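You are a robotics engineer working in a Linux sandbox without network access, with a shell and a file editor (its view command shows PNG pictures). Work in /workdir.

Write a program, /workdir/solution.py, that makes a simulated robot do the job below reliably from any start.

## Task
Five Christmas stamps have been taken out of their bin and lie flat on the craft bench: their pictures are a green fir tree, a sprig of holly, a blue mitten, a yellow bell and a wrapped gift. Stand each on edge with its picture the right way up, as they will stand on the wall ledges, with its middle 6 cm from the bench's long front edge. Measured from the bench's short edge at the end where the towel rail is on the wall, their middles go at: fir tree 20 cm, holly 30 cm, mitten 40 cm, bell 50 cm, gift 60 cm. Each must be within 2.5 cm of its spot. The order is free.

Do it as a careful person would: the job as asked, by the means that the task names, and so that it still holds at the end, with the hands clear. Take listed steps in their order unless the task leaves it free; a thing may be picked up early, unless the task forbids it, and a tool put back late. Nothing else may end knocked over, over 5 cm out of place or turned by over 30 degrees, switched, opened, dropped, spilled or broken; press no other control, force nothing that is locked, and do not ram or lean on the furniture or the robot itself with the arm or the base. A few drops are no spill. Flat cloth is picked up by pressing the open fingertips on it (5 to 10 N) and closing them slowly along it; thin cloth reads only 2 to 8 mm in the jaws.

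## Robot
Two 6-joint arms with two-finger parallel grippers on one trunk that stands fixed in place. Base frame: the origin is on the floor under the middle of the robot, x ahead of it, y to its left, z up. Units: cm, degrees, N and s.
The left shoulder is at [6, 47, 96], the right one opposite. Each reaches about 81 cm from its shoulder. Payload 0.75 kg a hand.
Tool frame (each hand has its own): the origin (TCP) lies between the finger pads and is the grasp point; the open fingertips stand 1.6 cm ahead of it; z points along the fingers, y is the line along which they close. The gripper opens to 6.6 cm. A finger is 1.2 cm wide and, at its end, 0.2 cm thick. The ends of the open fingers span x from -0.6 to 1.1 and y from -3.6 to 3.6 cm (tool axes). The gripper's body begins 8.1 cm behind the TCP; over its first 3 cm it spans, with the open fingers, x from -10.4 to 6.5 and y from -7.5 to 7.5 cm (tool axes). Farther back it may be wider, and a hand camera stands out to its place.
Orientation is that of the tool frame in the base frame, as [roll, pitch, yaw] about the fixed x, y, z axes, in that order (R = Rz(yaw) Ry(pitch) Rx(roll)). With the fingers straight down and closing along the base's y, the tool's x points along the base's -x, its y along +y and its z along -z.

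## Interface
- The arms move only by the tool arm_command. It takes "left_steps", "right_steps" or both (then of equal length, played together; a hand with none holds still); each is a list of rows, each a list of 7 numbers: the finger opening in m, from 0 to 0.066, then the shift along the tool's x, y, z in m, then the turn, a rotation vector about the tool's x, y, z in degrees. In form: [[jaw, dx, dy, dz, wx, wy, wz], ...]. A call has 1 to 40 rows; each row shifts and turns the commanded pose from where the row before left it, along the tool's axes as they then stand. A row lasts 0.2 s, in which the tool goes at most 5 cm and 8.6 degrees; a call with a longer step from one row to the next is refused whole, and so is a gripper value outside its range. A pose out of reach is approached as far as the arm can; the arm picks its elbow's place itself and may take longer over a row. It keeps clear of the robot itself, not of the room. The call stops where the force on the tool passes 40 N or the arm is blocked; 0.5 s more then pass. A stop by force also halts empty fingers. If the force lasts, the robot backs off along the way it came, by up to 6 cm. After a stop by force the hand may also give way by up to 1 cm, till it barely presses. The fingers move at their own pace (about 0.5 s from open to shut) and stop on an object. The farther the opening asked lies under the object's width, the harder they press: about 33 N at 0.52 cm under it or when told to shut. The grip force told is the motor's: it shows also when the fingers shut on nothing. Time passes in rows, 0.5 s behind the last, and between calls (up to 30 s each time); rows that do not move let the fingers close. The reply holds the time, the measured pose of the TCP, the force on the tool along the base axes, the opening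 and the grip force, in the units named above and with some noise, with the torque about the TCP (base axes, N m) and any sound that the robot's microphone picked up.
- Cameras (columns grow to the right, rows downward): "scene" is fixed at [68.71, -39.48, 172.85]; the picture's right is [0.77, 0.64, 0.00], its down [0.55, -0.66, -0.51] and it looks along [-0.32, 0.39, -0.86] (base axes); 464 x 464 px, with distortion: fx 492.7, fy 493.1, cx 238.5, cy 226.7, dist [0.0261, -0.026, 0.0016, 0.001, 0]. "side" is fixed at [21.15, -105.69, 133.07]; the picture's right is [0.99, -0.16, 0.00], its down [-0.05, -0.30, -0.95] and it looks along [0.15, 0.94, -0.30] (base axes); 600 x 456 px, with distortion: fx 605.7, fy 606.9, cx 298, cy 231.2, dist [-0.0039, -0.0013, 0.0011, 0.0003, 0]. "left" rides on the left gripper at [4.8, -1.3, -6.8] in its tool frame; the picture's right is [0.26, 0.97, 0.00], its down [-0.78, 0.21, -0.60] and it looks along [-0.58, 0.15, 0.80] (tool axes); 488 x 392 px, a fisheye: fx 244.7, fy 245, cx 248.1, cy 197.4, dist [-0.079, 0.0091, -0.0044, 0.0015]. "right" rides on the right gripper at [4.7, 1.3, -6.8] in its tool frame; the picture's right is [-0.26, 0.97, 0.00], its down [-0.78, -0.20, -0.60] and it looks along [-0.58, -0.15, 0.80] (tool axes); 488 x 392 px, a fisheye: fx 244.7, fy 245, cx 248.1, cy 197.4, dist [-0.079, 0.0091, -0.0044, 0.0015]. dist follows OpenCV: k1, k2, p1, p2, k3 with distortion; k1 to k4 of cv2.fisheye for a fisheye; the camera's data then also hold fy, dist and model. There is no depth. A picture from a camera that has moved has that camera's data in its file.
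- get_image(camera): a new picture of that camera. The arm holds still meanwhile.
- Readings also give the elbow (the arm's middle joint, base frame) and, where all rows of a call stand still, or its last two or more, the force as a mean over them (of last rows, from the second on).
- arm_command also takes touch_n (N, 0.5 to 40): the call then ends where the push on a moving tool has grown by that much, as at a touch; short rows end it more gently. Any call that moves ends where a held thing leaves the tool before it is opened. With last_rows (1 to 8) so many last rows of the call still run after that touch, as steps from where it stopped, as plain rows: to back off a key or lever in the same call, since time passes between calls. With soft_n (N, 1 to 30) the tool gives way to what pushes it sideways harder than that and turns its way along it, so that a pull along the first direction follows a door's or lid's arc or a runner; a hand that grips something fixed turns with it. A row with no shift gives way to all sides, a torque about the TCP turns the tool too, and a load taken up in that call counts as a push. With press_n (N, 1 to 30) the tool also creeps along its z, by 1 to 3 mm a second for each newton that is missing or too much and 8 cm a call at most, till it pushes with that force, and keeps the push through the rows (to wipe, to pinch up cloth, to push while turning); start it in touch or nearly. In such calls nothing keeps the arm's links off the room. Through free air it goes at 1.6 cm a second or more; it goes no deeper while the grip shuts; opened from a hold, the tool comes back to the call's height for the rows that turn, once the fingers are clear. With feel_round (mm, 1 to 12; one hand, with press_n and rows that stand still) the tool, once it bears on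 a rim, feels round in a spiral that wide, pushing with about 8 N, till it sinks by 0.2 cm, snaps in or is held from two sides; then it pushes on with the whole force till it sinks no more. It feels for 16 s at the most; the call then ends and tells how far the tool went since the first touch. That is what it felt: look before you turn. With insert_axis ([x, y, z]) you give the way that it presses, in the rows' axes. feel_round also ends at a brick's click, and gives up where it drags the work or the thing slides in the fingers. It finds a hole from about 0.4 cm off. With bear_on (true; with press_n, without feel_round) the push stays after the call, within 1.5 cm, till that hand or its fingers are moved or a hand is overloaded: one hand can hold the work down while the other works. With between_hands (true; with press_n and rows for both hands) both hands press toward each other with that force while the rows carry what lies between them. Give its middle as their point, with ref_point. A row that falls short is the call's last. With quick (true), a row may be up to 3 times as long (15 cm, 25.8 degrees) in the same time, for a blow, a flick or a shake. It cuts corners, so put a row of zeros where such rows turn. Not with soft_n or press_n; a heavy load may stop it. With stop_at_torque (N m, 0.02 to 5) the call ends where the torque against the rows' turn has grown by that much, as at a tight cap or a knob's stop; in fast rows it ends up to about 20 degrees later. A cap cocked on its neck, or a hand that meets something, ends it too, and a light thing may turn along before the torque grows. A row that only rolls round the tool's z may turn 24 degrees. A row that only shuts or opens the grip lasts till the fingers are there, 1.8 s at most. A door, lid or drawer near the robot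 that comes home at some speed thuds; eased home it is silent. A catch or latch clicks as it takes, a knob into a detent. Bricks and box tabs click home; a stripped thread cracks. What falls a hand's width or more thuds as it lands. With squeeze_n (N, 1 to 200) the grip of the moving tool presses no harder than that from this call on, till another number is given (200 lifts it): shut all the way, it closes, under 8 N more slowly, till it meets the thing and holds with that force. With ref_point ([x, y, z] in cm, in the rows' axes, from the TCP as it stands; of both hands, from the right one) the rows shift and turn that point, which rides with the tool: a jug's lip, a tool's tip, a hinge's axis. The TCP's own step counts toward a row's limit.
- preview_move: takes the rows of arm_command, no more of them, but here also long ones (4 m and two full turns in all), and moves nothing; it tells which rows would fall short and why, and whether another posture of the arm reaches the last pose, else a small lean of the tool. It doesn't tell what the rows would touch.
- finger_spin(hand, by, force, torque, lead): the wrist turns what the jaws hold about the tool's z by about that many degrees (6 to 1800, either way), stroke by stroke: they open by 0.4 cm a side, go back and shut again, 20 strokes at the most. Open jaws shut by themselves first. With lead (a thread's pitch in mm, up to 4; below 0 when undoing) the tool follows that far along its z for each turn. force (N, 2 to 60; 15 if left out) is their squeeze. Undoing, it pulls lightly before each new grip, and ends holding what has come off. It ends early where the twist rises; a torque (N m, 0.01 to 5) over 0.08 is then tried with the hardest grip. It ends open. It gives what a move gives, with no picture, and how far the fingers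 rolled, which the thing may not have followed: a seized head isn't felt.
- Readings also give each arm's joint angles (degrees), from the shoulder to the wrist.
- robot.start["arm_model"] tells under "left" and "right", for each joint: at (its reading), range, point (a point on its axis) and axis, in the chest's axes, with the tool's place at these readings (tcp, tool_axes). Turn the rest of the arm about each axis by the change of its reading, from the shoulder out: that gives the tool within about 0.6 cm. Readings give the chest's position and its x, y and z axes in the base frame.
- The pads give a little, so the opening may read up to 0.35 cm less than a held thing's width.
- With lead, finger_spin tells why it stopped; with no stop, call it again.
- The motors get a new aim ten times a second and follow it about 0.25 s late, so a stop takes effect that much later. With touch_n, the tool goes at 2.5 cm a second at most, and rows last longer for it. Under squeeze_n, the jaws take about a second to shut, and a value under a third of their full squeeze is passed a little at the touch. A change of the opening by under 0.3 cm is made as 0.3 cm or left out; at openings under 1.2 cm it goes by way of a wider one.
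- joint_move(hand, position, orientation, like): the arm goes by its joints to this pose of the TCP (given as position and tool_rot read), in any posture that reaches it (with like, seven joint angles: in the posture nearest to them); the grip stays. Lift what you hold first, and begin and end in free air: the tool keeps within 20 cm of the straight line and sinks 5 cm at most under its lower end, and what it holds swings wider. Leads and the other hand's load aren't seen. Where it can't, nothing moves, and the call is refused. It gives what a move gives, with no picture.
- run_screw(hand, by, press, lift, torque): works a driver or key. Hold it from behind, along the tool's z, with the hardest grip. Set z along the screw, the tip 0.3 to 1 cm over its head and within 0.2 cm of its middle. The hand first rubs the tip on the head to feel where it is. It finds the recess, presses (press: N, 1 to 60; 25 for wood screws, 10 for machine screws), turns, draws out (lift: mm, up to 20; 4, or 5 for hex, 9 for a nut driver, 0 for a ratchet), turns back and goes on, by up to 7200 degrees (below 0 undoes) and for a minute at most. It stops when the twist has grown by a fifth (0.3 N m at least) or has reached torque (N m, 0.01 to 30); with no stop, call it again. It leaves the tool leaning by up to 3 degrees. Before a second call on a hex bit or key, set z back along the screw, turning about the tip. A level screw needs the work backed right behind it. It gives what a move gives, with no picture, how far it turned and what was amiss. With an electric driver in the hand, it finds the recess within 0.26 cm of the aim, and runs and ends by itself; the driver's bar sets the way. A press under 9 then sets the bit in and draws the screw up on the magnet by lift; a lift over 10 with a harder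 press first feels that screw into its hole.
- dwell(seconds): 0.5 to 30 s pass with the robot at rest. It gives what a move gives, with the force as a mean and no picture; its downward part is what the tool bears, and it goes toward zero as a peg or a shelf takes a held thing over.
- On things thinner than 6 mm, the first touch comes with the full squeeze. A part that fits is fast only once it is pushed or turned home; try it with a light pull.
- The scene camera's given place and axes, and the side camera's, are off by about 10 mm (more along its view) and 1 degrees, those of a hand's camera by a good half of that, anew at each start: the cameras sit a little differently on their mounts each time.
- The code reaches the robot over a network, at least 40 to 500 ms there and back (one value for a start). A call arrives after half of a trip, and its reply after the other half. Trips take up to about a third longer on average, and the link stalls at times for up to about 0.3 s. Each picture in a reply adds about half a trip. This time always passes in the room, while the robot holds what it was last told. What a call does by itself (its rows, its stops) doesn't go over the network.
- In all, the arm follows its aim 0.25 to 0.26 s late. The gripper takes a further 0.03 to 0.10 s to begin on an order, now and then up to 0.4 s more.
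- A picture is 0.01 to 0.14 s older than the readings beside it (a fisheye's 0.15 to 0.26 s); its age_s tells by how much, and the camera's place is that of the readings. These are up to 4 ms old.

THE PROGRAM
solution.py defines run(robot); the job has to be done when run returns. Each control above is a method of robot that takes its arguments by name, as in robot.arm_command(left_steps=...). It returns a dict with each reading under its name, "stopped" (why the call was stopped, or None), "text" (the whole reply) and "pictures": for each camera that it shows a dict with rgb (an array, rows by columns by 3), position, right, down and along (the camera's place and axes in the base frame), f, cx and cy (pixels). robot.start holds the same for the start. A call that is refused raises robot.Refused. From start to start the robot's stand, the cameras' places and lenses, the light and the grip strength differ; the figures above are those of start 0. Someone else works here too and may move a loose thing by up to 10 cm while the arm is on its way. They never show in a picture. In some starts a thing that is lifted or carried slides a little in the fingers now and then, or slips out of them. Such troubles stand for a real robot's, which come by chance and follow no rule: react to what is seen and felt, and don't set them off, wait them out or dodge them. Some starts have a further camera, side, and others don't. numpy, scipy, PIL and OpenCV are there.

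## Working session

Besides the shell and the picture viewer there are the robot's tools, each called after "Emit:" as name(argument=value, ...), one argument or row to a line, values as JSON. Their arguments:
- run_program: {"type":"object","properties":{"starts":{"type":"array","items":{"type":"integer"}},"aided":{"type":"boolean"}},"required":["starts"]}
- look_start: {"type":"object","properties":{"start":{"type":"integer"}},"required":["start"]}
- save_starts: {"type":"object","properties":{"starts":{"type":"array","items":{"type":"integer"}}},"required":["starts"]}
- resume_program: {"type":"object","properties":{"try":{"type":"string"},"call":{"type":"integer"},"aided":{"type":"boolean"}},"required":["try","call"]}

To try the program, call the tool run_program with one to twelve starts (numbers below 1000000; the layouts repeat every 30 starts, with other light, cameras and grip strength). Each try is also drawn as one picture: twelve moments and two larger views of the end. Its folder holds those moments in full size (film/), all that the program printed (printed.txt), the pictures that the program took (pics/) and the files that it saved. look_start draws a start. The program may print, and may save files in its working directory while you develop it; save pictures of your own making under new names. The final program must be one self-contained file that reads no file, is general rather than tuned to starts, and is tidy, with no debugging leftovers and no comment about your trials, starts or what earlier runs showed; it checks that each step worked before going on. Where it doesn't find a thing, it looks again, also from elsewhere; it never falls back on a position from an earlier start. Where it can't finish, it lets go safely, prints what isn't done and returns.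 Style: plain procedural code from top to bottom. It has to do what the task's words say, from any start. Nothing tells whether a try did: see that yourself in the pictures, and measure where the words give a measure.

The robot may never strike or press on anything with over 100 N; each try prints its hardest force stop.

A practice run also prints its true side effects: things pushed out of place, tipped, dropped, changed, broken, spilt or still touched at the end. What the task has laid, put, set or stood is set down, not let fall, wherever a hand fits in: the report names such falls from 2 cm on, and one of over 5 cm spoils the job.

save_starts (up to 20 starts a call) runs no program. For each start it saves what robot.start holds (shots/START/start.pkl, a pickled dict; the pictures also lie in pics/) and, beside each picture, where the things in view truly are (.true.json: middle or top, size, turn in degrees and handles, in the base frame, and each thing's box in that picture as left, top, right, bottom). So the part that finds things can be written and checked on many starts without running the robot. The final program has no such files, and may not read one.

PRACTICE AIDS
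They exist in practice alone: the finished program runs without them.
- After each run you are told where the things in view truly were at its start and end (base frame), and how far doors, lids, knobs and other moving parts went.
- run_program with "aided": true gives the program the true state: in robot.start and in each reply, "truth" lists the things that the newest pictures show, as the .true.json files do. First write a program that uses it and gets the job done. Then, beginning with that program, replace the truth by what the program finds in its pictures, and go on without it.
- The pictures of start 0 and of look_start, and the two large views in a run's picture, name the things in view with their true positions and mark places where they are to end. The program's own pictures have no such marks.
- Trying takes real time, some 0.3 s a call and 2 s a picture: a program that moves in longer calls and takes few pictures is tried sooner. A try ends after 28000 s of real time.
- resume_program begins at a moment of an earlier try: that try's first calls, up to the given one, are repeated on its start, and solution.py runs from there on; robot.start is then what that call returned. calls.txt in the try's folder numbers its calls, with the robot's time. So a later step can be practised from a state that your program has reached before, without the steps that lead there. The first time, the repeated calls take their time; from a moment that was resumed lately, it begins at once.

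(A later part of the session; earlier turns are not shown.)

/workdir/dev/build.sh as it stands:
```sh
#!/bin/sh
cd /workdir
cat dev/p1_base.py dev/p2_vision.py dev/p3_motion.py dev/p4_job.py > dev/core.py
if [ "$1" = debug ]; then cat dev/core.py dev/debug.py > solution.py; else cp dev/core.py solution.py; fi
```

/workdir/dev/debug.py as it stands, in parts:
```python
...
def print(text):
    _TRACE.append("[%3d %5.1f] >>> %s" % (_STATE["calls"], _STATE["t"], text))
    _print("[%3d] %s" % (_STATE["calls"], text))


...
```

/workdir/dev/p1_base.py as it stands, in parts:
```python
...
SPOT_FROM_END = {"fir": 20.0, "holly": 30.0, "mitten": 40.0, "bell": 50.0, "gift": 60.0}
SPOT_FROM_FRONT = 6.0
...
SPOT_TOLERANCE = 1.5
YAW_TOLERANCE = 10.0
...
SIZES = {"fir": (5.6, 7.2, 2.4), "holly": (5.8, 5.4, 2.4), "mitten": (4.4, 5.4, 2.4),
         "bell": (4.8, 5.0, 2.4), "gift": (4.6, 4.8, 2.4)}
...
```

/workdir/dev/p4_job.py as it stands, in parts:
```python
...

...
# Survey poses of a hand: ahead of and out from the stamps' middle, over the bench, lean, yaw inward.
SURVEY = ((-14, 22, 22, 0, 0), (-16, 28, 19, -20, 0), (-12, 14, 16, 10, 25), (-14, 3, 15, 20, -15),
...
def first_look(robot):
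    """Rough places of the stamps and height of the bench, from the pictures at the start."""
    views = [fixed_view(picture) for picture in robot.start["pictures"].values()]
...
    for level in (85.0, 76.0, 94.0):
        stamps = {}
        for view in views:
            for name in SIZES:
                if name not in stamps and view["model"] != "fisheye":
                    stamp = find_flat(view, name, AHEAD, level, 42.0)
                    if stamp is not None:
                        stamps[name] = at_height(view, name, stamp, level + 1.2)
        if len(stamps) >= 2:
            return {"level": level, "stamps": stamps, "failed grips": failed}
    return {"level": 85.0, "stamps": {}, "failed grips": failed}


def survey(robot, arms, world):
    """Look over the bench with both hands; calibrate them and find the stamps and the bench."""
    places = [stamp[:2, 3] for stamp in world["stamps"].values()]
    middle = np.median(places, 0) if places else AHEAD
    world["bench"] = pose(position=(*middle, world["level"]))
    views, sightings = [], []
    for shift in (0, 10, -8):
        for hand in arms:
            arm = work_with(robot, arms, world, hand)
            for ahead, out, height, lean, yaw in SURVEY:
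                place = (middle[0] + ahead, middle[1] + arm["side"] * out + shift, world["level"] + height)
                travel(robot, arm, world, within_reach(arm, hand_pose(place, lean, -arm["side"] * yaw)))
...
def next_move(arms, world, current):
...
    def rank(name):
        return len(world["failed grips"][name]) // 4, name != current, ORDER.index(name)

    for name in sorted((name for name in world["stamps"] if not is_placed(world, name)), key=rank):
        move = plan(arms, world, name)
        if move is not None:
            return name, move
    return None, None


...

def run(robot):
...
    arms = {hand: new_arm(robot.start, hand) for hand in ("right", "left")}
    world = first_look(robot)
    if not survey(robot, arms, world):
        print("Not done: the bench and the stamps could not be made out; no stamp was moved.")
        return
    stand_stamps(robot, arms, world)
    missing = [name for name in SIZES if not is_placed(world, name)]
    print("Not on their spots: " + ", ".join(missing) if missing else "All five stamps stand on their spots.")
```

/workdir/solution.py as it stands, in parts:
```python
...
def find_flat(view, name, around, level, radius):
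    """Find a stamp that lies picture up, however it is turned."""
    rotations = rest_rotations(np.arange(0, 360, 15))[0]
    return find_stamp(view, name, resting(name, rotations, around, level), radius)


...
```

```bash
cd /workdir/dev; python - <<'E'
def sub(f,a,b):
    s=open(f).read(); assert s.count(a)==1,(f,a,s.count(a)); open(f,'w').write(s.replace(a,b))
sub('p1_base.py','''SPOT_FROM_FRONT = 6.0
''','''SPOT_FROM_FRONT = 6.0
ORDER = ("mitten", "holly", "bell", "fir", "gift")  # middle outward: little passes over standing stamps
''')
sub('p4_job.py','''    """The stamp to move next with its plan; one on which grip after grip fails has to wait.

    The row is filled from its middle outward, so that little is carried over standing stamps.
    """
''','''    """The stamp to move next with its plan; one on which grip after grip fails has to wait."""
''')
sub('p4_job.py','abs(SPOT_FROM_END[name] - 39)','ORDER.index(name)')
sub('p4_job.py','''    ahead, failed = np.array([50.0, 0.0]), {name: [] for name in SIZES}
''','''    failed = {name: [] for name in SIZES}
''')
sub('p4_job.py','find_flat(view, name, ahead, level, 42.0)','find_flat(view, name, AHEAD, level, 42.0)')
sub('p4_job.py','if places else np.array([50.0, 0.0])','if places else AHEAD')
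sub('p4_job.py','''# Survey poses of a hand:''','''AHEAD = np.array([50.0, 0.0])   # the search begins in the middle of what both arms reach
# Survey poses of a hand:''')
sub('p4_job.py','''def run(robot):
''','''def run(robot):
    """Survey the bench, stand the stamps on their spots and tell what is left undone."""
''')
E
cd ..; sh dev/build.sh; cp dev/p*.py bak/; python - <<'E'
import ast,re,collections
src=open('solution.py').read(); t=ast.parse(src)
loads=collections.Counter(n.id for n in ast.walk(t) if isinstance(n,ast.Name) and isinstance(n.ctx,ast.Load))
top=[n.name for n in t.body if isinstance(n,ast.FunctionDef)]+[x.id for n in t.body if isinstance(n,ast.Assign) for tg in n.targets for x in ast.walk(tg) if isinstance(x,ast.Name)]+[(a.asname or a.name) for n in t.body if isinstance(n,(ast.Import,ast.ImportFrom)) for a in n.names]
print('unused top-level:',[n for n in top if not loads[n]])
for f in [n for n in t.body if isinstance(n,ast.FunctionDef)]:
    l={n.id for n in ast.walk(f) if isinstance(n,ast.Name) and isinstance(n.ctx,ast.Load)}
    s={n.id for n in ast.walk(f) if isinstance(n,ast.Name) and isinstance(n.ctx,ast.Store)}|{a.arg for a in f.args.args}
    if s-l-{'_'}: print(f.name,s-l-{'_'})
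print(len(src.splitlines()),'lines, longest',max(map(len,src.splitlines())))
print(re.findall(r'truth|open\(|pickle|debug|trial',src))
E
md5sum solution.py
```

```text
unused top-level: ['run']
1228 lines, longest 114
[]
ce4c9025755f94c42022ce8097fd032f  solution.py
```

```bash
cd /workdir; md5sum solution.py; ls runs | tail -3
```

```text
ce4c9025755f94c42022ce8097fd032f  solution.py
013_start28
013_start29
013_start30
```

Emit:
run_program(
  starts=[1201,2317,3450,4582,5613,6748,7875,8906,9039,10164],
  aided=false,
)

```text
start 1201: the program ran to its end; ended at 469 s after 160 calls; force stops 0; side effects: none; picture: runs/014_start1201/film.png
truly, at the start (base frame, cm): fir stamp middle [40.1, 4.3, 87.2], turned -91.0 degrees; holly stamp middle [40.3, 15.3, 87.2], turned -91.0 degrees; mitten stamp middle [40.0, -17.7, 87.2], turned -91.0 degrees; bell stamp middle [39.9, -6.7, 87.2], turned -91.0 degrees; gift stamp middle [39.6, -28.7, 87.2], turned -91.0 degrees; stamp brush middle [50.8, -20.8, 87.7], turned -83.0 degrees; small card middle [53.5, 0.7, 86.1], turned -3.0 degrees; leaf stamp middle [50.6, -36.8, 87.2], turned -81.0 degrees; crumpled paper middle [49.8, 30.1, 87.8], turned -91.0 degrees; embossing plate middle [60.8, 20.1, 90.3], turned to -1.0 degrees (shut -1.0, open 98.0); press bed middle [61.6, 20.1, 89.5], slid to 0.0 (shut 0.0, open 20.0); button stamp middle [64.7, -24.4, 87.6], turned 7.0 degrees; thanks stamp middle [66.3, -15.9, 87.6], turned 2.0 degrees; daisy stamp middle [61.6, -37.9, 87.2], turned -86.0 degrees
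truly, at the end (base frame, cm): fir stamp middle [26.7, 17.1, 89.6], turned -90.0 degrees; craft bench top [57.3, -67.8, 86.0], turned -91.0 degrees; holly stamp middle [26.5, 7.2, 88.7], turned -90.0 degrees; mitten stamp middle [26.3, -2.5, 88.7], turned -89.0 degrees; bell stamp middle [26.4, -12.4, 88.5], turned -90.0 degrees; gift stamp middle [26.2, -22.3, 88.4], turned -90.0 degrees; stamp brush middle [50.8, -20.8, 87.7], turned -83.0 degrees; crumpled paper middle [49.8, 30.1, 87.8], turned -91.0 degrees; leaf stamp middle [50.6, -36.8, 87.2], turned -81.0 degrees; small card middle [53.5, 0.7, 86.1], turned -3.0 degrees
truly, parts that move: embossing plate turns from -1 (shut) to 98 (open) degrees: -1 at the start, -1 to -1 on the way, -1 at the end; press bed slides from 0 (shut) to 200 (open) mm: 0 at the start, 0 to 0 on the way, 0 at the end; top paper cabinet drawer slides from 0 (shut) to 605 (open) mm: 0 at the start, 0 to 0 on the way, 0 at the end; second paper cabinet drawer slides from 0 (shut) to 605 (open) mm: 0 at the start, 0 to 0 on the way, 0 at the end; press roller turns from 0 (shut) to 360 (open) degrees: 0 at the start, 0 to 0 on the way, 0 at the end; press crank turns from 0 (shut) to 1440 (open) degrees: 0 at the start, 0 to 0 on the way, 0 at the end
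The left arm stopped: stopped in row 26 (left hand): the held thing left the tool; the commanded pose is now the measured one
The holly stamp slipped out of the fingers.
All five stamps stand on their spots.

start 2317: the program ran to its end; ended at 468 s after 169 calls; force stops 0; side effects: none; picture: runs/014_start2317/film.png
truly, at the start (base frame, cm): fir stamp middle [45.6, 8.1, 87.2], turned -86.0 degrees; holly stamp middle [45.0, 19.1, 87.2], turned -86.0 degrees; mitten stamp middle [47.2, -13.9, 87.2], turned -86.0 degrees; bell stamp middle [46.2, -2.9, 87.2], turned -86.0 degrees; gift stamp middle [47.6, -24.9, 87.2], turned -86.0 degrees; small card middle [59.2, 5.5, 86.1], turned 2.0 degrees; stamp brush middle [58.1, -16.2, 87.7], turned -78.0 degrees; crumpled paper middle [53.4, 34.5, 87.8], turned -86.0 degrees; embossing plate middle [65.1, 25.4, 90.3], turned to -1.0 degrees (shut -1.0, open 98.0); leaf stamp middle [59.2, -32.1, 87.2], turned -76.0 degrees; press bed middle [65.9, 25.4, 89.5], slid to 0.0 (shut 0.0, open 20.0); small card middle [72.8, 4.3, 86.1], turned -83.0 degrees; press crank middle [77.1, 16.2, 96.6], turned to 0.0 degrees (shut 0.0, open 1440.0)
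truly, at the end (base frame, cm): fir stamp middle [31.4, 19.9, 89.6], turned -86.0 degrees; craft bench top [68.2, -62.6, 86.0], turned -86.0 degrees; holly stamp middle [31.8, 10.1, 88.7], turned -86.0 degrees; mitten stamp middle [32.5, 0.0, 88.7], turned -87.0 degrees; bell stamp middle [33.2, -9.6, 88.5], turned -85.0 degrees; gift stamp middle [33.7, -19.4, 88.4], turned -86.0 degrees; stamp brush middle [58.1, -16.2, 87.7], turned -78.0 degrees; crumpled paper middle [53.4, 34.5, 87.8], turned -86.0 degrees; leaf stamp middle [59.2, -32.1, 87.2], turned -76.0 degrees; small card middle [59.2, 5.5, 86.1], turned 2.0 degrees
truly, parts that move: embossing plate turns from -1 (shut) to 98 (open) degrees: -1 at the start, -1 to -1 on the way, -1 at the end; press bed slides from 0 (shut) to 200 (open) mm: 0 at the start, 0 to 0 on the way, 0 at the end; press crank turns from 0 (shut) to 1440 (open) degrees: 0 at the start, 0 to 0 on the way, 0 at the end; top paper cabinet drawer slides from 0 (shut) to 605 (open) mm: 0 at the start, 0 to 0 on the way, 0 at the end; second paper cabinet drawer slides from 0 (shut) to 605 (open) mm: 0 at the start, 0 to 0 on the way, 0 at the end; press roller turns from 0 (shut) to 360 (open) degrees: 0 at the start, 0 to 0 on the way, 0 at the end
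All five stamps stand on their spots.

start 3450: the program ran to its end; ended at 452 s after 181 calls; force stops 0; side effects: none; picture: runs/014_start3450/film.png
truly, at the start (base frame, cm): fir stamp middle [56.2, 7.0, 87.2], turned -97.0 degrees; craft bench top [65.7, -66.6, 86.0], turned -97.0 degrees; holly stamp middle [57.5, 17.9, 87.2], turned -97.0 degrees; mitten stamp middle [53.7, -14.9, 87.2], turned -97.0 degrees; bell stamp middle [54.8, -3.9, 87.2], turned -97.0 degrees; gift stamp middle [52.2, -25.8, 87.2], turned -97.0 degrees; stamp brush middle [64.1, -19.1, 87.7], turned -89.0 degrees; leaf stamp middle [62.3, -35.0, 87.2], turned -87.0 degrees; small card middle [69.1, 2.0, 86.1], turned -9.0 degrees
truly, at the end (base frame, cm): fir stamp middle [44.1, 20.9, 89.6], turned -98.0 degrees; craft bench top [65.7, -66.6, 86.0], turned -97.0 degrees; holly stamp middle [43.2, 11.3, 88.7], turned -97.0 degrees; mitten stamp middle [41.8, 1.7, 88.7], turned -96.0 degrees; bell stamp middle [40.7, -8.4, 88.5], turned -96.0 degrees; gift stamp middle [39.7, -18.3, 88.4], turned -96.0 degrees; stamp brush middle [64.1, -19.1, 87.7], turned -89.0 degrees; crumpled paper middle [68.5, 31.6, 87.8], turned -97.0 degrees; leaf stamp middle [62.3, -35.0, 87.2], turned -87.0 degrees; small card middle [69.1, 2.0, 86.1], turned -9.0 degrees
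truly, parts that move: embossing plate turns from -1 (shut) to 98 (open) degrees: -1 at the start, -1 to -1 on the way, -1 at the end; press bed slides from 0 (shut) to 200 (open) mm: 0 at the start, 0 to 0 on the way, 0 at the end; top paper cabinet drawer slides from 0 (shut) to 605 (open) mm: 0 at the start, 0 to 0 on the way, 0 at the end; second paper cabinet drawer slides from 0 (shut) to 605 (open) mm: 0 at the start, 0 to 0 on the way, 0 at the end; press crank turns from 0 (shut) to 1440 (open) degrees: 0 at the start, 0 to 0 on the way, 0 at the end; press roller turns from 0 (shut) to 360 (open) degrees: 0 at the start, 0 to 0 on the way, 0 at the end; sprung roller bearing slides from 0 (shut) to 3 (open) mm: -0 at the start, -0 to -0 on the way, -0 at the end; third paper cabinet drawer slides from 0 (shut) to 605 (open) mm: 0 at the start, 0 to 0 on the way, 0 at the end
All five stamps stand on their spots.

start 4582: the program ran to its end; ended at 370 s after 143 calls; force stops 0; side effects: none; picture: runs/014_start4582/film.png
truly, at the start (base frame, cm): fir stamp middle [42.5, -0.4, 87.2], turned -93.0 degrees; holly stamp middle [43.1, 10.6, 87.2], turned -93.0 degrees; mitten stamp middle [41.5, -22.4, 87.2], turned -93.0 degrees; bell stamp middle [41.8, -11.4, 87.2], turned -93.0 degrees; gift stamp middle [40.6, -33.3, 87.2], turned -93.0 degrees; leaf stamp middle [51.3, -41.9, 87.2], turned -83.0 degrees; stamp brush middle [52.1, -25.9, 87.7], turned -85.0 degrees; small card middle [55.7, -4.5, 86.1], turned -5.0 degrees; crumpled paper middle [53.2, 25.0, 87.8], turned -93.0 degrees; daisy stamp middle [62.3, -43.4, 87.2], turned -88.0 degrees; greeting stamp middle [51.6, -55.9, 87.2], turned -97.0 degrees; embossing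 plate middle [63.8, 14.6, 90.3], turned to -1.0 degrees (shut -1.0, open 98.0); press bed middle [64.6, 14.5, 89.5], slid to 0.0 (shut 0.0, open 20.0); star stamp middle [61.8, -53.4, 87.2], turned -105.0 degrees; bin lid middle [75.1, -26.5, 93.2], turned -3.0 degrees; press crank middle [74.6, 4.1, 96.6], turned to 0.0 degrees (shut 0.0, open 1440.0)
truly, at the end (base frame, cm): fir stamp middle [29.4, 13.0, 89.6], turned -93.0 degrees; holly stamp middle [29.1, 3.0, 88.7], turned -94.0 degrees; mitten stamp middle [28.5, -6.8, 88.7], turned -91.0 degrees; bell stamp middle [27.9, -16.4, 88.5], turned -90.0 degrees; gift stamp middle [27.7, -26.6, 88.4], turned -91.0 degrees; stamp brush middle [52.1, -25.9, 87.7], turned -85.0 degrees; crumpled paper middle [53.2, 25.0, 87.8], turned -93.0 degrees; leaf stamp middle [51.3, -41.9, 87.2], turned -83.0 degrees; small card middle [55.7, -4.5, 86.1], turned -5.0 degrees
truly, parts that move: embossing plate turns from -1 (shut) to 98 (open) degrees: -1 at the start, -1 to -1 on the way, -1 at the end; press bed slides from 0 (shut) to 200 (open) mm: 0 at the start, 0 to 0 on the way, 0 at the end; press crank turns from 0 (shut) to 1440 (open) degrees: 0 at the start, 0 to 0 on the way, 0 at the end; top paper cabinet drawer slides from 0 (shut) to 605 (open) mm: 0 at the start, 0 to 0 on the way, 0 at the end; second paper cabinet drawer slides from 0 (shut) to 605 (open) mm: 0 at the start, 0 to 0 on the way, 0 at the end; press roller turns from 0 (shut) to 360 (open) degrees: 0 at the start, 0 to 0 on the way, 0 at the end
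All five stamps stand on their spots.

start 5613: the program ran to its end; ended at 371 s after 146 calls; force stops 0; side effects: none; picture: runs/014_start5613/film.png
truly, at the start (base frame, cm): fir stamp middle [44.8, -6.5, 87.2], turned -96.0 degrees; holly stamp middle [46.0, 4.4, 87.2], turned -96.0 degrees; mitten stamp middle [42.8, -28.5, 87.2], turned -96.0 degrees; bell stamp middle [43.7, -17.5, 87.2], turned -96.0 degrees; gift stamp middle [41.4, -39.4, 87.2], turned -96.0 degrees; stamp brush middle [53.3, -32.5, 87.7], turned -88.0 degrees; leaf stamp middle [51.7, -48.4, 87.2], turned -86.0 degrees; greeting stamp middle [51.4, -62.4, 87.2], turned -100.0 degrees; crumpled paper middle [56.7, 18.3, 87.8], turned -96.0 degrees; daisy stamp middle [62.6, -50.5, 87.2], turned -91.0 degrees; button stamp middle [66.9, -37.3, 87.6], turned 2.0 degrees; small card middle [57.8, -11.3, 86.1], turned -8.0 degrees; star stamp middle [61.6, -60.4, 87.2], turned -108.0 degrees; thanks stamp middle [69.2, -29.0, 87.6], turned -3.0 degrees
truly, at the end (base frame, cm): fir stamp middle [32.7, 7.7, 89.6], turned -96.0 degrees; holly stamp middle [31.6, -2.4, 88.7], turned -96.0 degrees; mitten stamp middle [30.6, -11.9, 88.7], turned -94.0 degrees; bell stamp middle [29.7, -21.8, 88.5], turned -94.0 degrees; gift stamp middle [29.0, -31.7, 88.4], turned -94.0 degrees; stamp brush middle [53.3, -32.5, 87.7], turned -88.0 degrees; crumpled paper middle [56.7, 18.3, 87.8], turned -96.0 degrees; leaf stamp middle [51.7, -48.4, 87.2], turned -86.0 degrees; small card middle [57.8, -11.3, 86.1], turned -8.0 degrees
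truly, parts that move: embossing plate turns from -1 (shut) to 98 (open) degrees: -1 at the start, -1 to -1 on the way, -1 at the end; press bed slides from 0 (shut) to 200 (open) mm: 0 at the start, 0 to 0 on the way, 0 at the end; top paper cabinet drawer slides from 0 (shut) to 605 (open) mm: 0 at the start, 0 to 0 on the way, 0 at the end; second paper cabinet drawer slides from 0 (shut) to 605 (open) mm: 0 at the start, 0 to 0 on the way, 0 at the end; press crank turns from 0 (shut) to 1440 (open) degrees: 0 at the start, 0 to 0 on the way, 0 at the end; press roller turns from 0 (shut) to 360 (open) degrees: 0 at the start, 0 to 0 on the way, 0 at the end; third paper cabinet drawer slides from 0 (shut) to 605 (open) mm: 0 at the start, 0 to 0 on the way, 0 at the end
All five stamps stand on their spots.

start 6748: the program ran to its end; ended at 506 s after 178 calls; force stops 0; side effects: none; picture: runs/014_start6748/film.png
truly, at the start (base frame, cm): fir stamp middle [44.9, 0.5, 87.2], turned -94.0 degrees; holly stamp middle [45.8, 11.5, 87.2], turned -94.0 degrees; mitten stamp middle [43.3, -21.4, 87.2], turned -94.0 degrees; bell stamp middle [43.9, -10.5, 87.2], turned -94.0 degrees; gift stamp middle [42.1, -32.4, 87.2], turned -94.0 degrees; stamp brush middle [53.8, -25.3, 87.7], turned -86.0 degrees; leaf stamp middle [52.6, -41.2, 87.2], turned -84.0 degrees; small card middle [58.0, -4.0, 86.1], turned -6.0 degrees; crumpled paper middle [56.3, 25.6, 87.8], turned -94.0 degrees; button stamp middle [67.5, -29.8, 87.6], turned 4.0 degrees; daisy stamp middle [63.5, -43.1, 87.2], turned -89.0 degrees; greeting stamp middle [52.5, -55.3, 87.2], turned -98.0 degrees; thanks stamp middle [69.6, -21.5, 87.6], turned -1.0 degrees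; embossing plate middle [66.6, 14.9, 90.3], turned to -1.0 degrees (shut -1.0, open 98.0); press bed middle [67.4, 14.8, 89.5], slid to 0.0 (shut 0.0, open 20.0)
truly, at the end (base frame, cm): fir stamp middle [32.3, 14.1, 89.6], turned -94.0 degrees; holly stamp middle [31.6, 4.1, 88.7], turned -95.0 degrees; mitten stamp middle [30.7, -5.4, 88.7], turned -93.0 degrees; bell stamp middle [29.9, -15.4, 88.5], turned -94.0 degrees; gift stamp middle [29.1, -25.2, 88.4], turned -93.0 degrees; stamp brush middle [53.8, -25.3, 87.7], turned -86.0 degrees; crumpled paper middle [56.3, 25.6, 87.8], turned -94.0 degrees; leaf stamp middle [52.6, -41.2, 87.2], turned -84.0 degrees; small card middle [58.0, -4.0, 86.1], turned -6.0 degrees
truly, parts that move: embossing plate turns from -1 (shut) to 98 (open) degrees: -1 at the start, -1 to -1 on the way, -1 at the end; press bed slides from 0 (shut) to 200 (open) mm: 0 at the start, 0 to 0 on the way, 0 at the end; top paper cabinet drawer slides from 0 (shut) to 605 (open) mm: 0 at the start, 0 to 0 on the way, 0 at the end; second paper cabinet drawer slides from 0 (shut) to 605 (open) mm: 0 at the start, 0 to 0 on the way, 0 at the end; press roller turns from 0 (shut) to 360 (open) degrees: 0 at the start, 0 to 0 on the way, 0 at the end; press crank turns from 0 (shut) to 1440 (open) degrees: 0 at the start, 0 to 0 on the way, 0 at the end
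The left arm stopped: stopped in row 8 (left hand): the held thing left the tool; the commanded pose is now the measured one
The fir stamp slipped out of the fingers.
All five stamps stand on their spots.

start 7875: the program ran to its end; ended at 429 s after 176 calls; force stops 0; side effects: none; picture: runs/014_start7875/film.png
truly, at the start (base frame, cm): fir stamp middle [46.5, 10.4, 87.2], turned -84.0 degrees; holly stamp middle [45.4, 21.4, 87.2], turned -84.0 degrees; mitten stamp middle [48.8, -11.4, 87.2], turned -84.0 degrees; bell stamp middle [47.5, -0.5, 87.2], turned -84.0 degrees; gift stamp middle [49.6, -22.4, 87.2], turned -84.0 degrees; stamp brush middle [59.9, -13.3, 87.7], turned -76.0 degrees; crumpled paper middle [53.2, 37.1, 87.8], turned -84.0 degrees; leaf stamp middle [61.5, -29.2, 87.2], turned -74.0 degrees; small card middle [60.1, 8.3, 86.1], turned 4.0 degrees
truly, at the end (base frame, cm): fir stamp middle [31.8, 21.8, 89.6], turned -84.0 degrees; holly stamp middle [32.7, 11.8, 88.7], turned -85.0 degrees; mitten stamp middle [33.8, 2.0, 88.7], turned -84.0 degrees; bell stamp middle [34.6, -7.9, 88.5], turned -83.0 degrees; gift stamp middle [35.8, -17.9, 88.4], turned -84.0 degrees; stamp brush middle [59.9, -13.3, 87.7], turned -76.0 degrees; crumpled paper middle [53.2, 37.1, 87.8], turned -84.0 degrees; leaf stamp middle [61.5, -29.2, 87.2], turned -74.0 degrees; small card middle [60.1, 8.3, 86.1], turned 4.0 degrees
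truly, parts that move: embossing plate turns from -1 (shut) to 98 (open) degrees: -1 at the start, -1 to -1 on the way, -1 at the end; press bed slides from 0 (shut) to 200 (open) mm: 0 at the start, 0 to 0 on the way, 0 at the end; top paper cabinet drawer slides from 0 (shut) to 605 (open) mm: 0 at the start, 0 to 0 on the way, 0 at the end; press crank turns from 0 (shut) to 1440 (open) degrees: 0 at the start, 0 to 0 on the way, 0 at the end; second paper cabinet drawer slides from 0 (shut) to 605 (open) mm: 0 at the start, 0 to 0 on the way, 0 at the end; press roller turns from 0 (shut) to 360 (open) degrees: 0 at the start, 0 to 0 on the way, 0 at the end
All five stamps stand on their spots.

start 8906: the program ran to its end; ended at 501 s after 169 calls; force stops 0; side effects: none; picture: runs/014_start8906/film.png
truly, at the start (base frame, cm): fir stamp middle [44.9, -0.4, 87.2], turned -94.0 degrees; craft bench top [57.9, -73.4, 86.0], turned -94.0 degrees; holly stamp middle [45.7, 10.6, 87.2], turned -94.0 degrees; mitten stamp middle [43.5, -22.4, 87.2], turned -94.0 degrees; bell stamp middle [44.1, -11.4, 87.2], turned -94.0 degrees; gift stamp middle [42.5, -33.3, 87.2], turned -94.0 degrees; stamp brush middle [54.1, -26.1, 87.7], turned -86.0 degrees; crumpled paper middle [56.1, 24.8, 87.8], turned -94.0 degrees; small card middle [58.0, -4.8, 86.1], turned -6.0 degrees; leaf stamp middle [53.0, -42.0, 87.2], turned -84.0 degrees; embossing plate middle [66.5, 14.2, 90.3], turned to -1.0 degrees (shut -1.0, open 98.0); press bed middle [67.3, 14.1, 89.5], slid to 0.0 (shut 0.0, open 20.0); greeting stamp middle [53.1, -56.1, 87.2], turned -98.0 degrees; daisy stamp middle [63.9, -43.8, 87.2], turned -89.0 degrees; button stamp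 middle [67.8, -30.5, 87.6], turned 4.0 degrees; press crank middle [77.1, 3.5, 96.6], turned to 0.0 degrees (shut 0.0, open 1440.0)
truly, at the end (base frame, cm): fir stamp middle [32.3, 13.1, 89.6], turned -95.0 degrees; craft bench top [57.9, -73.4, 86.0], turned -94.0 degrees; holly stamp middle [31.7, 3.1, 88.7], turned -95.0 degrees; mitten stamp middle [30.8, -6.4, 88.7], turned -92.0 degrees; bell stamp middle [30.3, -16.3, 88.5], turned -92.0 degrees; gift stamp middle [29.4, -26.2, 88.4], turned -93.0 degrees; stamp brush middle [54.1, -26.1, 87.7], turned -86.0 degrees; crumpled paper middle [56.1, 24.8, 87.8], turned -94.0 degrees; leaf stamp middle [53.0, -42.0, 87.2], turned -84.0 degrees; small card middle [58.0, -4.8, 86.1], turned -6.0 degrees
truly, parts that move: embossing plate turns from -1 (shut) to 98 (open) degrees: -1 at the start, -1 to -1 on the way, -1 at the end; press bed slides from 0 (shut) to 200 (open) mm: 0 at the start, 0 to 0 on the way, 0 at the end; press crank turns from 0 (shut) to 1440 (open) degrees: 0 at the start, 0 to 0 on the way, 0 at the end; top paper cabinet drawer slides from 0 (shut) to 605 (open) mm: 0 at the start, 0 to 0 on the way, 0 at the end; second paper cabinet drawer slides from 0 (shut) to 605 (open) mm: 0 at the start, 0 to 0 on the way, 0 at the end; press roller turns from 0 (shut) to 360 (open) degrees: 0 at the start, 0 to 0 on the way, 0 at the end; third paper cabinet drawer slides from 0 (shut) to 605 (open) mm: 0 at the start, 0 to 0 on the way, 0 at the end
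All five stamps stand on their spots.

start 9039: the program ran to its end; ended at 520 s after 186 calls; force stops 0; side effects: none; picture: runs/014_start9039/film.png
truly, at the start (base frame, cm): fir stamp middle [44.6, 0.9, 87.2], turned -85.0 degrees; craft bench top [68.6, -69.4, 86.0], turned -85.0 degrees; holly stamp middle [43.8, 11.8, 87.2], turned -85.0 degrees; mitten stamp middle [46.6, -21.1, 87.2], turned -85.0 degrees; bell stamp middle [45.5, -10.1, 87.2], turned -85.0 degrees; gift stamp middle [47.2, -32.0, 87.2], turned -85.0 degrees; small card middle [58.3, -1.5, 86.1], turned 3.0 degrees; crumpled paper middle [51.9, 27.4, 87.8], turned -85.0 degrees; embossing plate middle [63.8, 18.5, 90.3], turned to -1.0 degrees (shut -1.0, open 98.0); press bed middle [64.6, 18.6, 89.5], slid to 0.0 (shut 0.0, open 20.0); stamp brush middle [57.6, -23.1, 87.7], turned -77.0 degrees; press crank middle [75.9, 9.6, 96.6], turned to 0.0 degrees (shut 0.0, open 1440.0); small card middle [71.9, -2.3, 86.1], turned -82.0 degrees; leaf stamp middle [59.0, -39.1, 87.2], turned -75.0 degrees; press roller middle [75.1, 19.5, 91.7], turned to 0.0 degrees (shut 0.0, open 360.0)
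truly, at the end (base frame, cm): fir stamp middle [30.3, 12.5, 89.6], turned -86.0 degrees; craft bench top [68.6, -69.4, 86.0], turned -85.0 degrees; holly stamp middle [31.0, 2.5, 88.7], turned -85.0 degrees; mitten stamp middle [31.5, -7.2, 88.7], turned -84.0 degrees; bell stamp middle [32.4, -17.2, 88.5], turned -86.0 degrees; gift stamp middle [33.3, -27.1, 88.4], turned -85.0 degrees; stamp brush middle [57.6, -23.1, 87.7], turned -77.0 degrees; crumpled paper middle [51.9, 27.4, 87.8], turned -85.0 degrees; leaf stamp middle [59.0, -39.1, 87.2], turned -75.0 degrees; small card middle [58.3, -1.5, 86.1], turned 3.0 degrees
truly, parts that move: embossing plate turns from -1 (shut) to 98 (open) degrees: -1 at the start, -1 to -1 on the way, -1 at the end; press bed slides from 0 (shut) to 200 (open) mm: 0 at the start, 0 to 0 on the way, 0 at the end; press crank turns from 0 (shut) to 1440 (open) degrees: 0 at the start, 0 to 0 on the way, 0 at the end; press roller turns from 0 (shut) to 360 (open) degrees: 0 at the start, 0 to 0 on the way, 0 at the end; top paper cabinet drawer slides from 0 (shut) to 605 (open) mm: 0 at the start, 0 to 0 on the way, 0 at the end; second paper cabinet drawer slides from 0 (shut) to 605 (open) mm: 0 at the start, 0 to 0 on the way, 0 at the end; third paper cabinet drawer slides from 0 (shut) to 605 (open) mm: 0 at the start, 0 to 0 on the way, 0 at the end
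The right arm stopped: stopped in row 12 (right hand): the held thing left the tool; the commanded pose is now the measured one
The bell stamp slipped out of the fingers.
All five stamps stand on their spots.

start 10164: the program ran to its end; ended at 392 s after 156 calls; force stops 0; side effects: none; picture: runs/014_start10164/film.png
truly, at the start (base frame, cm): fir stamp middle [43.7, 1.2, 87.2], turned -89.0 degrees; craft bench top [63.2, -70.4, 86.0], turned -89.0 degrees; holly stamp middle [43.5, 12.2, 87.2], turned -89.0 degrees; mitten stamp middle [44.3, -20.8, 87.2], turned -89.0 degrees; bell stamp middle [43.8, -9.8, 87.2], turned -89.0 degrees; gift stamp middle [44.2, -31.8, 87.2], turned -89.0 degrees; stamp brush middle [55.2, -23.6, 87.7], turned -81.0 degrees; leaf stamp middle [55.5, -39.5, 87.2], turned -79.0 degrees; small card middle [57.2, -2.0, 86.1], turned -1.0 degrees; button stamp middle [69.2, -26.7, 87.6], turned 9.0 degrees; thanks stamp middle [70.5, -18.2, 87.6], turned 4.0 degrees; daisy stamp middle [66.5, -40.3, 87.2], turned -84.0 degrees; greeting stamp middle [56.8, -53.5, 87.2], turned -93.0 degrees; bin lid middle [78.1, -22.5, 93.2], turned 1.0 degrees
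truly, at the end (base frame, cm): fir stamp middle [29.9, 13.7, 89.6], turned -89.0 degrees; craft bench top [63.2, -70.4, 86.0], turned -89.0 degrees; holly stamp middle [30.1, 3.7, 88.7], turned -89.0 degrees; mitten stamp middle [30.2, -5.8, 88.7], turned -87.0 degrees; bell stamp middle [30.7, -15.9, 88.5], turned -88.0 degrees; gift stamp middle [30.9, -25.9, 88.4], turned -88.0 degrees; stamp brush middle [55.2, -23.6, 87.7], turned -81.0 degrees; crumpled paper middle [52.6, 27.3, 87.8], turned -89.0 degrees; leaf stamp middle [55.5, -39.5, 87.2], turned -79.0 degrees; small card middle [57.2, -2.0, 86.1], turned -1.0 degrees
truly, parts that move: top paper cabinet drawer slides from 0 (shut) to 605 (open) mm: 0 at the start, 0 to 0 on the way, 0 at the end; embossing plate turns from -1 (shut) to 98 (open) degrees: -1 at the start, -1 to -1 on the way, -1 at the end; press bed slides from 0 (shut) to 200 (open) mm: 0 at the start, 0 to 0 on the way, 0 at the end; press crank turns from 0 (shut) to 1440 (open) degrees: 0 at the start, 0 to 0 on the way, 0 at the end; second paper cabinet drawer slides from 0 (shut) to 605 (open) mm: 0 at the start, 0 to 0 on the way, 0 at the end; press roller turns from 0 (shut) to 360 (open) degrees: 0 at the start, 0 to 0 on the way, 0 at the end
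All five stamps stand on their spots.
```

```bash
cd /workdir; md5sum solution.py runs/014_start1201/solution.py; python - <<'E'
import numpy as np, cv2, glob
# start: fir, holly, gift at the start; then fir, holly, mitten, bell, gift at the end (true places)
D={1201:([40.1,4.3],[40.3,15.3],[39.6,-28.7],[[26.7,17.1],[26.5,7.2],[26.3,-2.5],[26.4,-12.4],[26.2,-22.3]]),
2317:([45.6,8.1],[45.0,19.1],[47.6,-24.9],[[31.4,19.9],[31.8,10.1],[32.5,0.0],[33.2,-9.6],[33.7,-19.4]]),
3450:([56.2,7.0],[57.5,17.9],[52.2,-25.8],[[44.1,20.9],[43.2,11.3],[41.8,1.7],[40.7,-8.4],[39.7,-18.3]]),
4582:([42.5,-0.4],[43.1,10.6],[40.6,-33.3],[[29.4,13.0],[29.1,3.0],[28.5,-6.8],[27.9,-16.4],[27.7,-26.6]]),
5613:([44.8,-6.5],[46.0,4.4],[41.4,-39.4],[[32.7,7.7],[31.6,-2.4],[30.6,-11.9],[29.7,-21.8],[29.0,-31.7]]),
6748:([44.9,0.5],[45.8,11.5],[42.1,-32.4],[[32.3,14.1],[31.6,4.1],[30.7,-5.4],[29.9,-15.4],[29.1,-25.2]]),
7875:([46.5,10.4],[45.4,21.4],[49.6,-22.4],[[31.8,21.8],[32.7,11.8],[33.8,2.0],[34.6,-7.9],[35.8,-17.9]]),
8906:([44.9,-0.4],[45.7,10.6],[42.5,-33.3],[[32.3,13.1],[31.7,3.1],[30.8,-6.4],[30.3,-16.3],[29.4,-26.2]]),
9039:([44.6,0.9],[43.8,11.8],[47.2,-32.0],[[30.3,12.5],[31.0,2.5],[31.5,-7.2],[32.4,-17.2],[33.3,-27.1]]),
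10164:([43.7,1.2],[43.5,12.2],[44.2,-31.8],[[29.9,13.7],[30.1,3.7],[30.2,-5.8],[30.7,-15.9],[30.9,-25.9]])}
def goals(fir,holly,gift):
    d=np.subtract(holly,gift); a=np.arctan2(d[1],d[0])-np.pi/2+np.radians(0.35)
    R=np.array([[np.cos(a),-np.sin(a)],[np.sin(a),np.cos(a)]])
    return np.array([np.array(fir)+R@(6-19.6,32.8-s) for s in (20,30,40,50,60)])
print('check vs marks of start 23 (holly 28.0,6.3; mitten 28.5,-3.7; gift 29.4,-23.6):',goals([41.7,4.0],[41.3,15.0],[43.1,-29.0])[[1,2,4]].round(1).tolist())
tiles=[]
for k,(f,h,g,e) in D.items():
    print(k,np.linalg.norm(np.array(e)-goals(f,h,g),axis=1).round(1))
    ims=[cv2.imread(sorted(glob.glob(f'runs/014_start{k}/pics/*_{s}.png'))[-1]) for s in('left','right')]
    t=np.hstack([cv2.rotate(i,cv2.ROTATE_180)[150:392,50:440] for i in ims]); cv2.putText(t,str(k),(4,18),0,0.6,(0,0,255),2); tiles.append(t)
cv2.imwrite('view/final.png',np.vstack([np.hstack(tiles[i:i+2]) for i in range(0,10,2)]))
E
```

```text
ce4c9025755f94c42022ce8097fd032f  solution.py
ce4c9025755f94c42022ce8097fd032f  runs/014_start1201/solution.py
check vs marks of start 23 (holly 28.0,6.3; mitten 28.5,-3.7; gift 29.4,-23.6): [[28.0, 6.2], [28.5, -3.8], [29.4, -23.8]]
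1201 [0.2 0.  0.3 0.4 0.5]
2317 [0.2 0.1 0.  0.4 0.5]
3450 [0.4 0.2 0.3 0.1 0.2]
4582 [0.2 0.1 0.1 0.5 0.3]
5613 [0.2 0.1 0.4 0.5 0.7]
6748 [0.2 0.3 0.2 0.2 0.4]
7875 [0.1 0.  0.2 0.2 0.2]
8906 [0.2 0.3 0.3 0.4 0.4]
9039 [0.3 0.2 0.3 0.2 0.2]
10164 [0.1 0.1 0.5 0.5 0.4]
```

View /workdir/view/final.png

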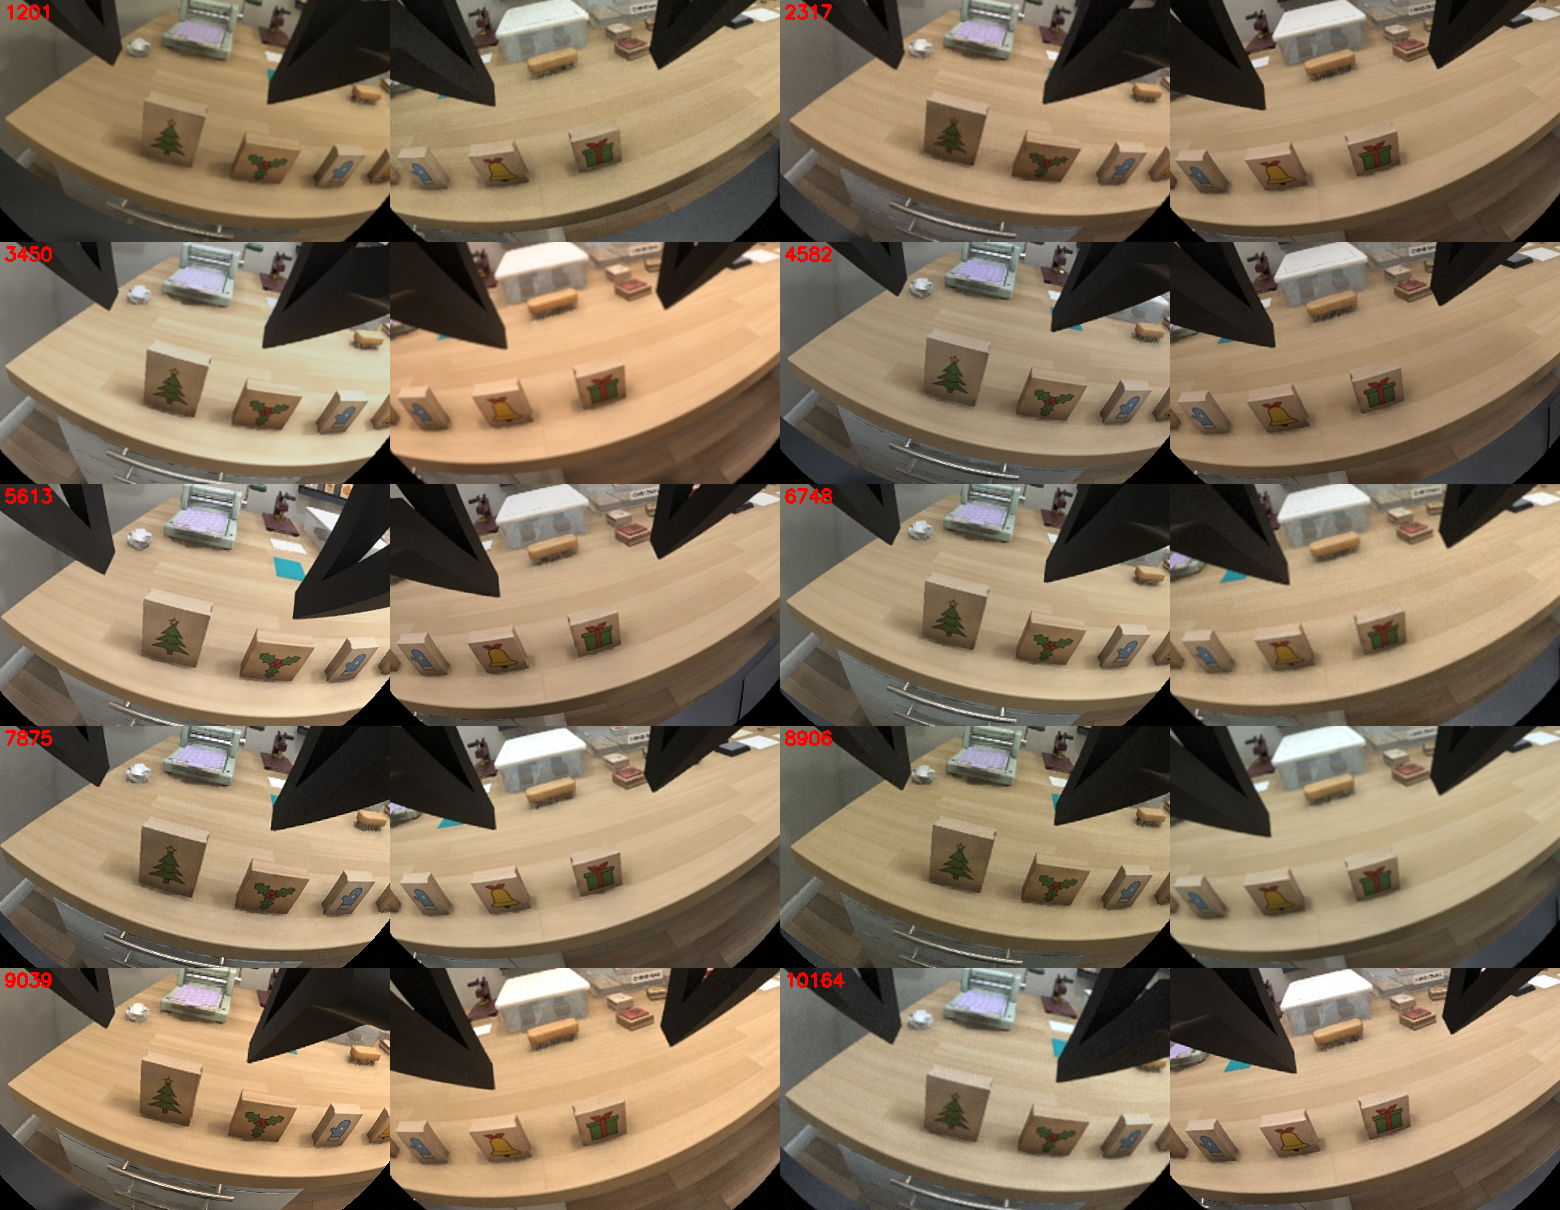

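```bash
cd /workdir && md5sum solution.py && python3 -c "import ast;ast.parse(open('solution.py').read());print('parses')" && wc -l solution.py && ls runs | tail -3 && grep -nE "open\(|truth|pickle|imwrite|np\.load|np\.save" solution.py
```

```text
ce4c9025755f94c42022ce8097fd032f  solution.py
parses
1228 solution.py
014_start7875
014_start8906
014_start9039
```

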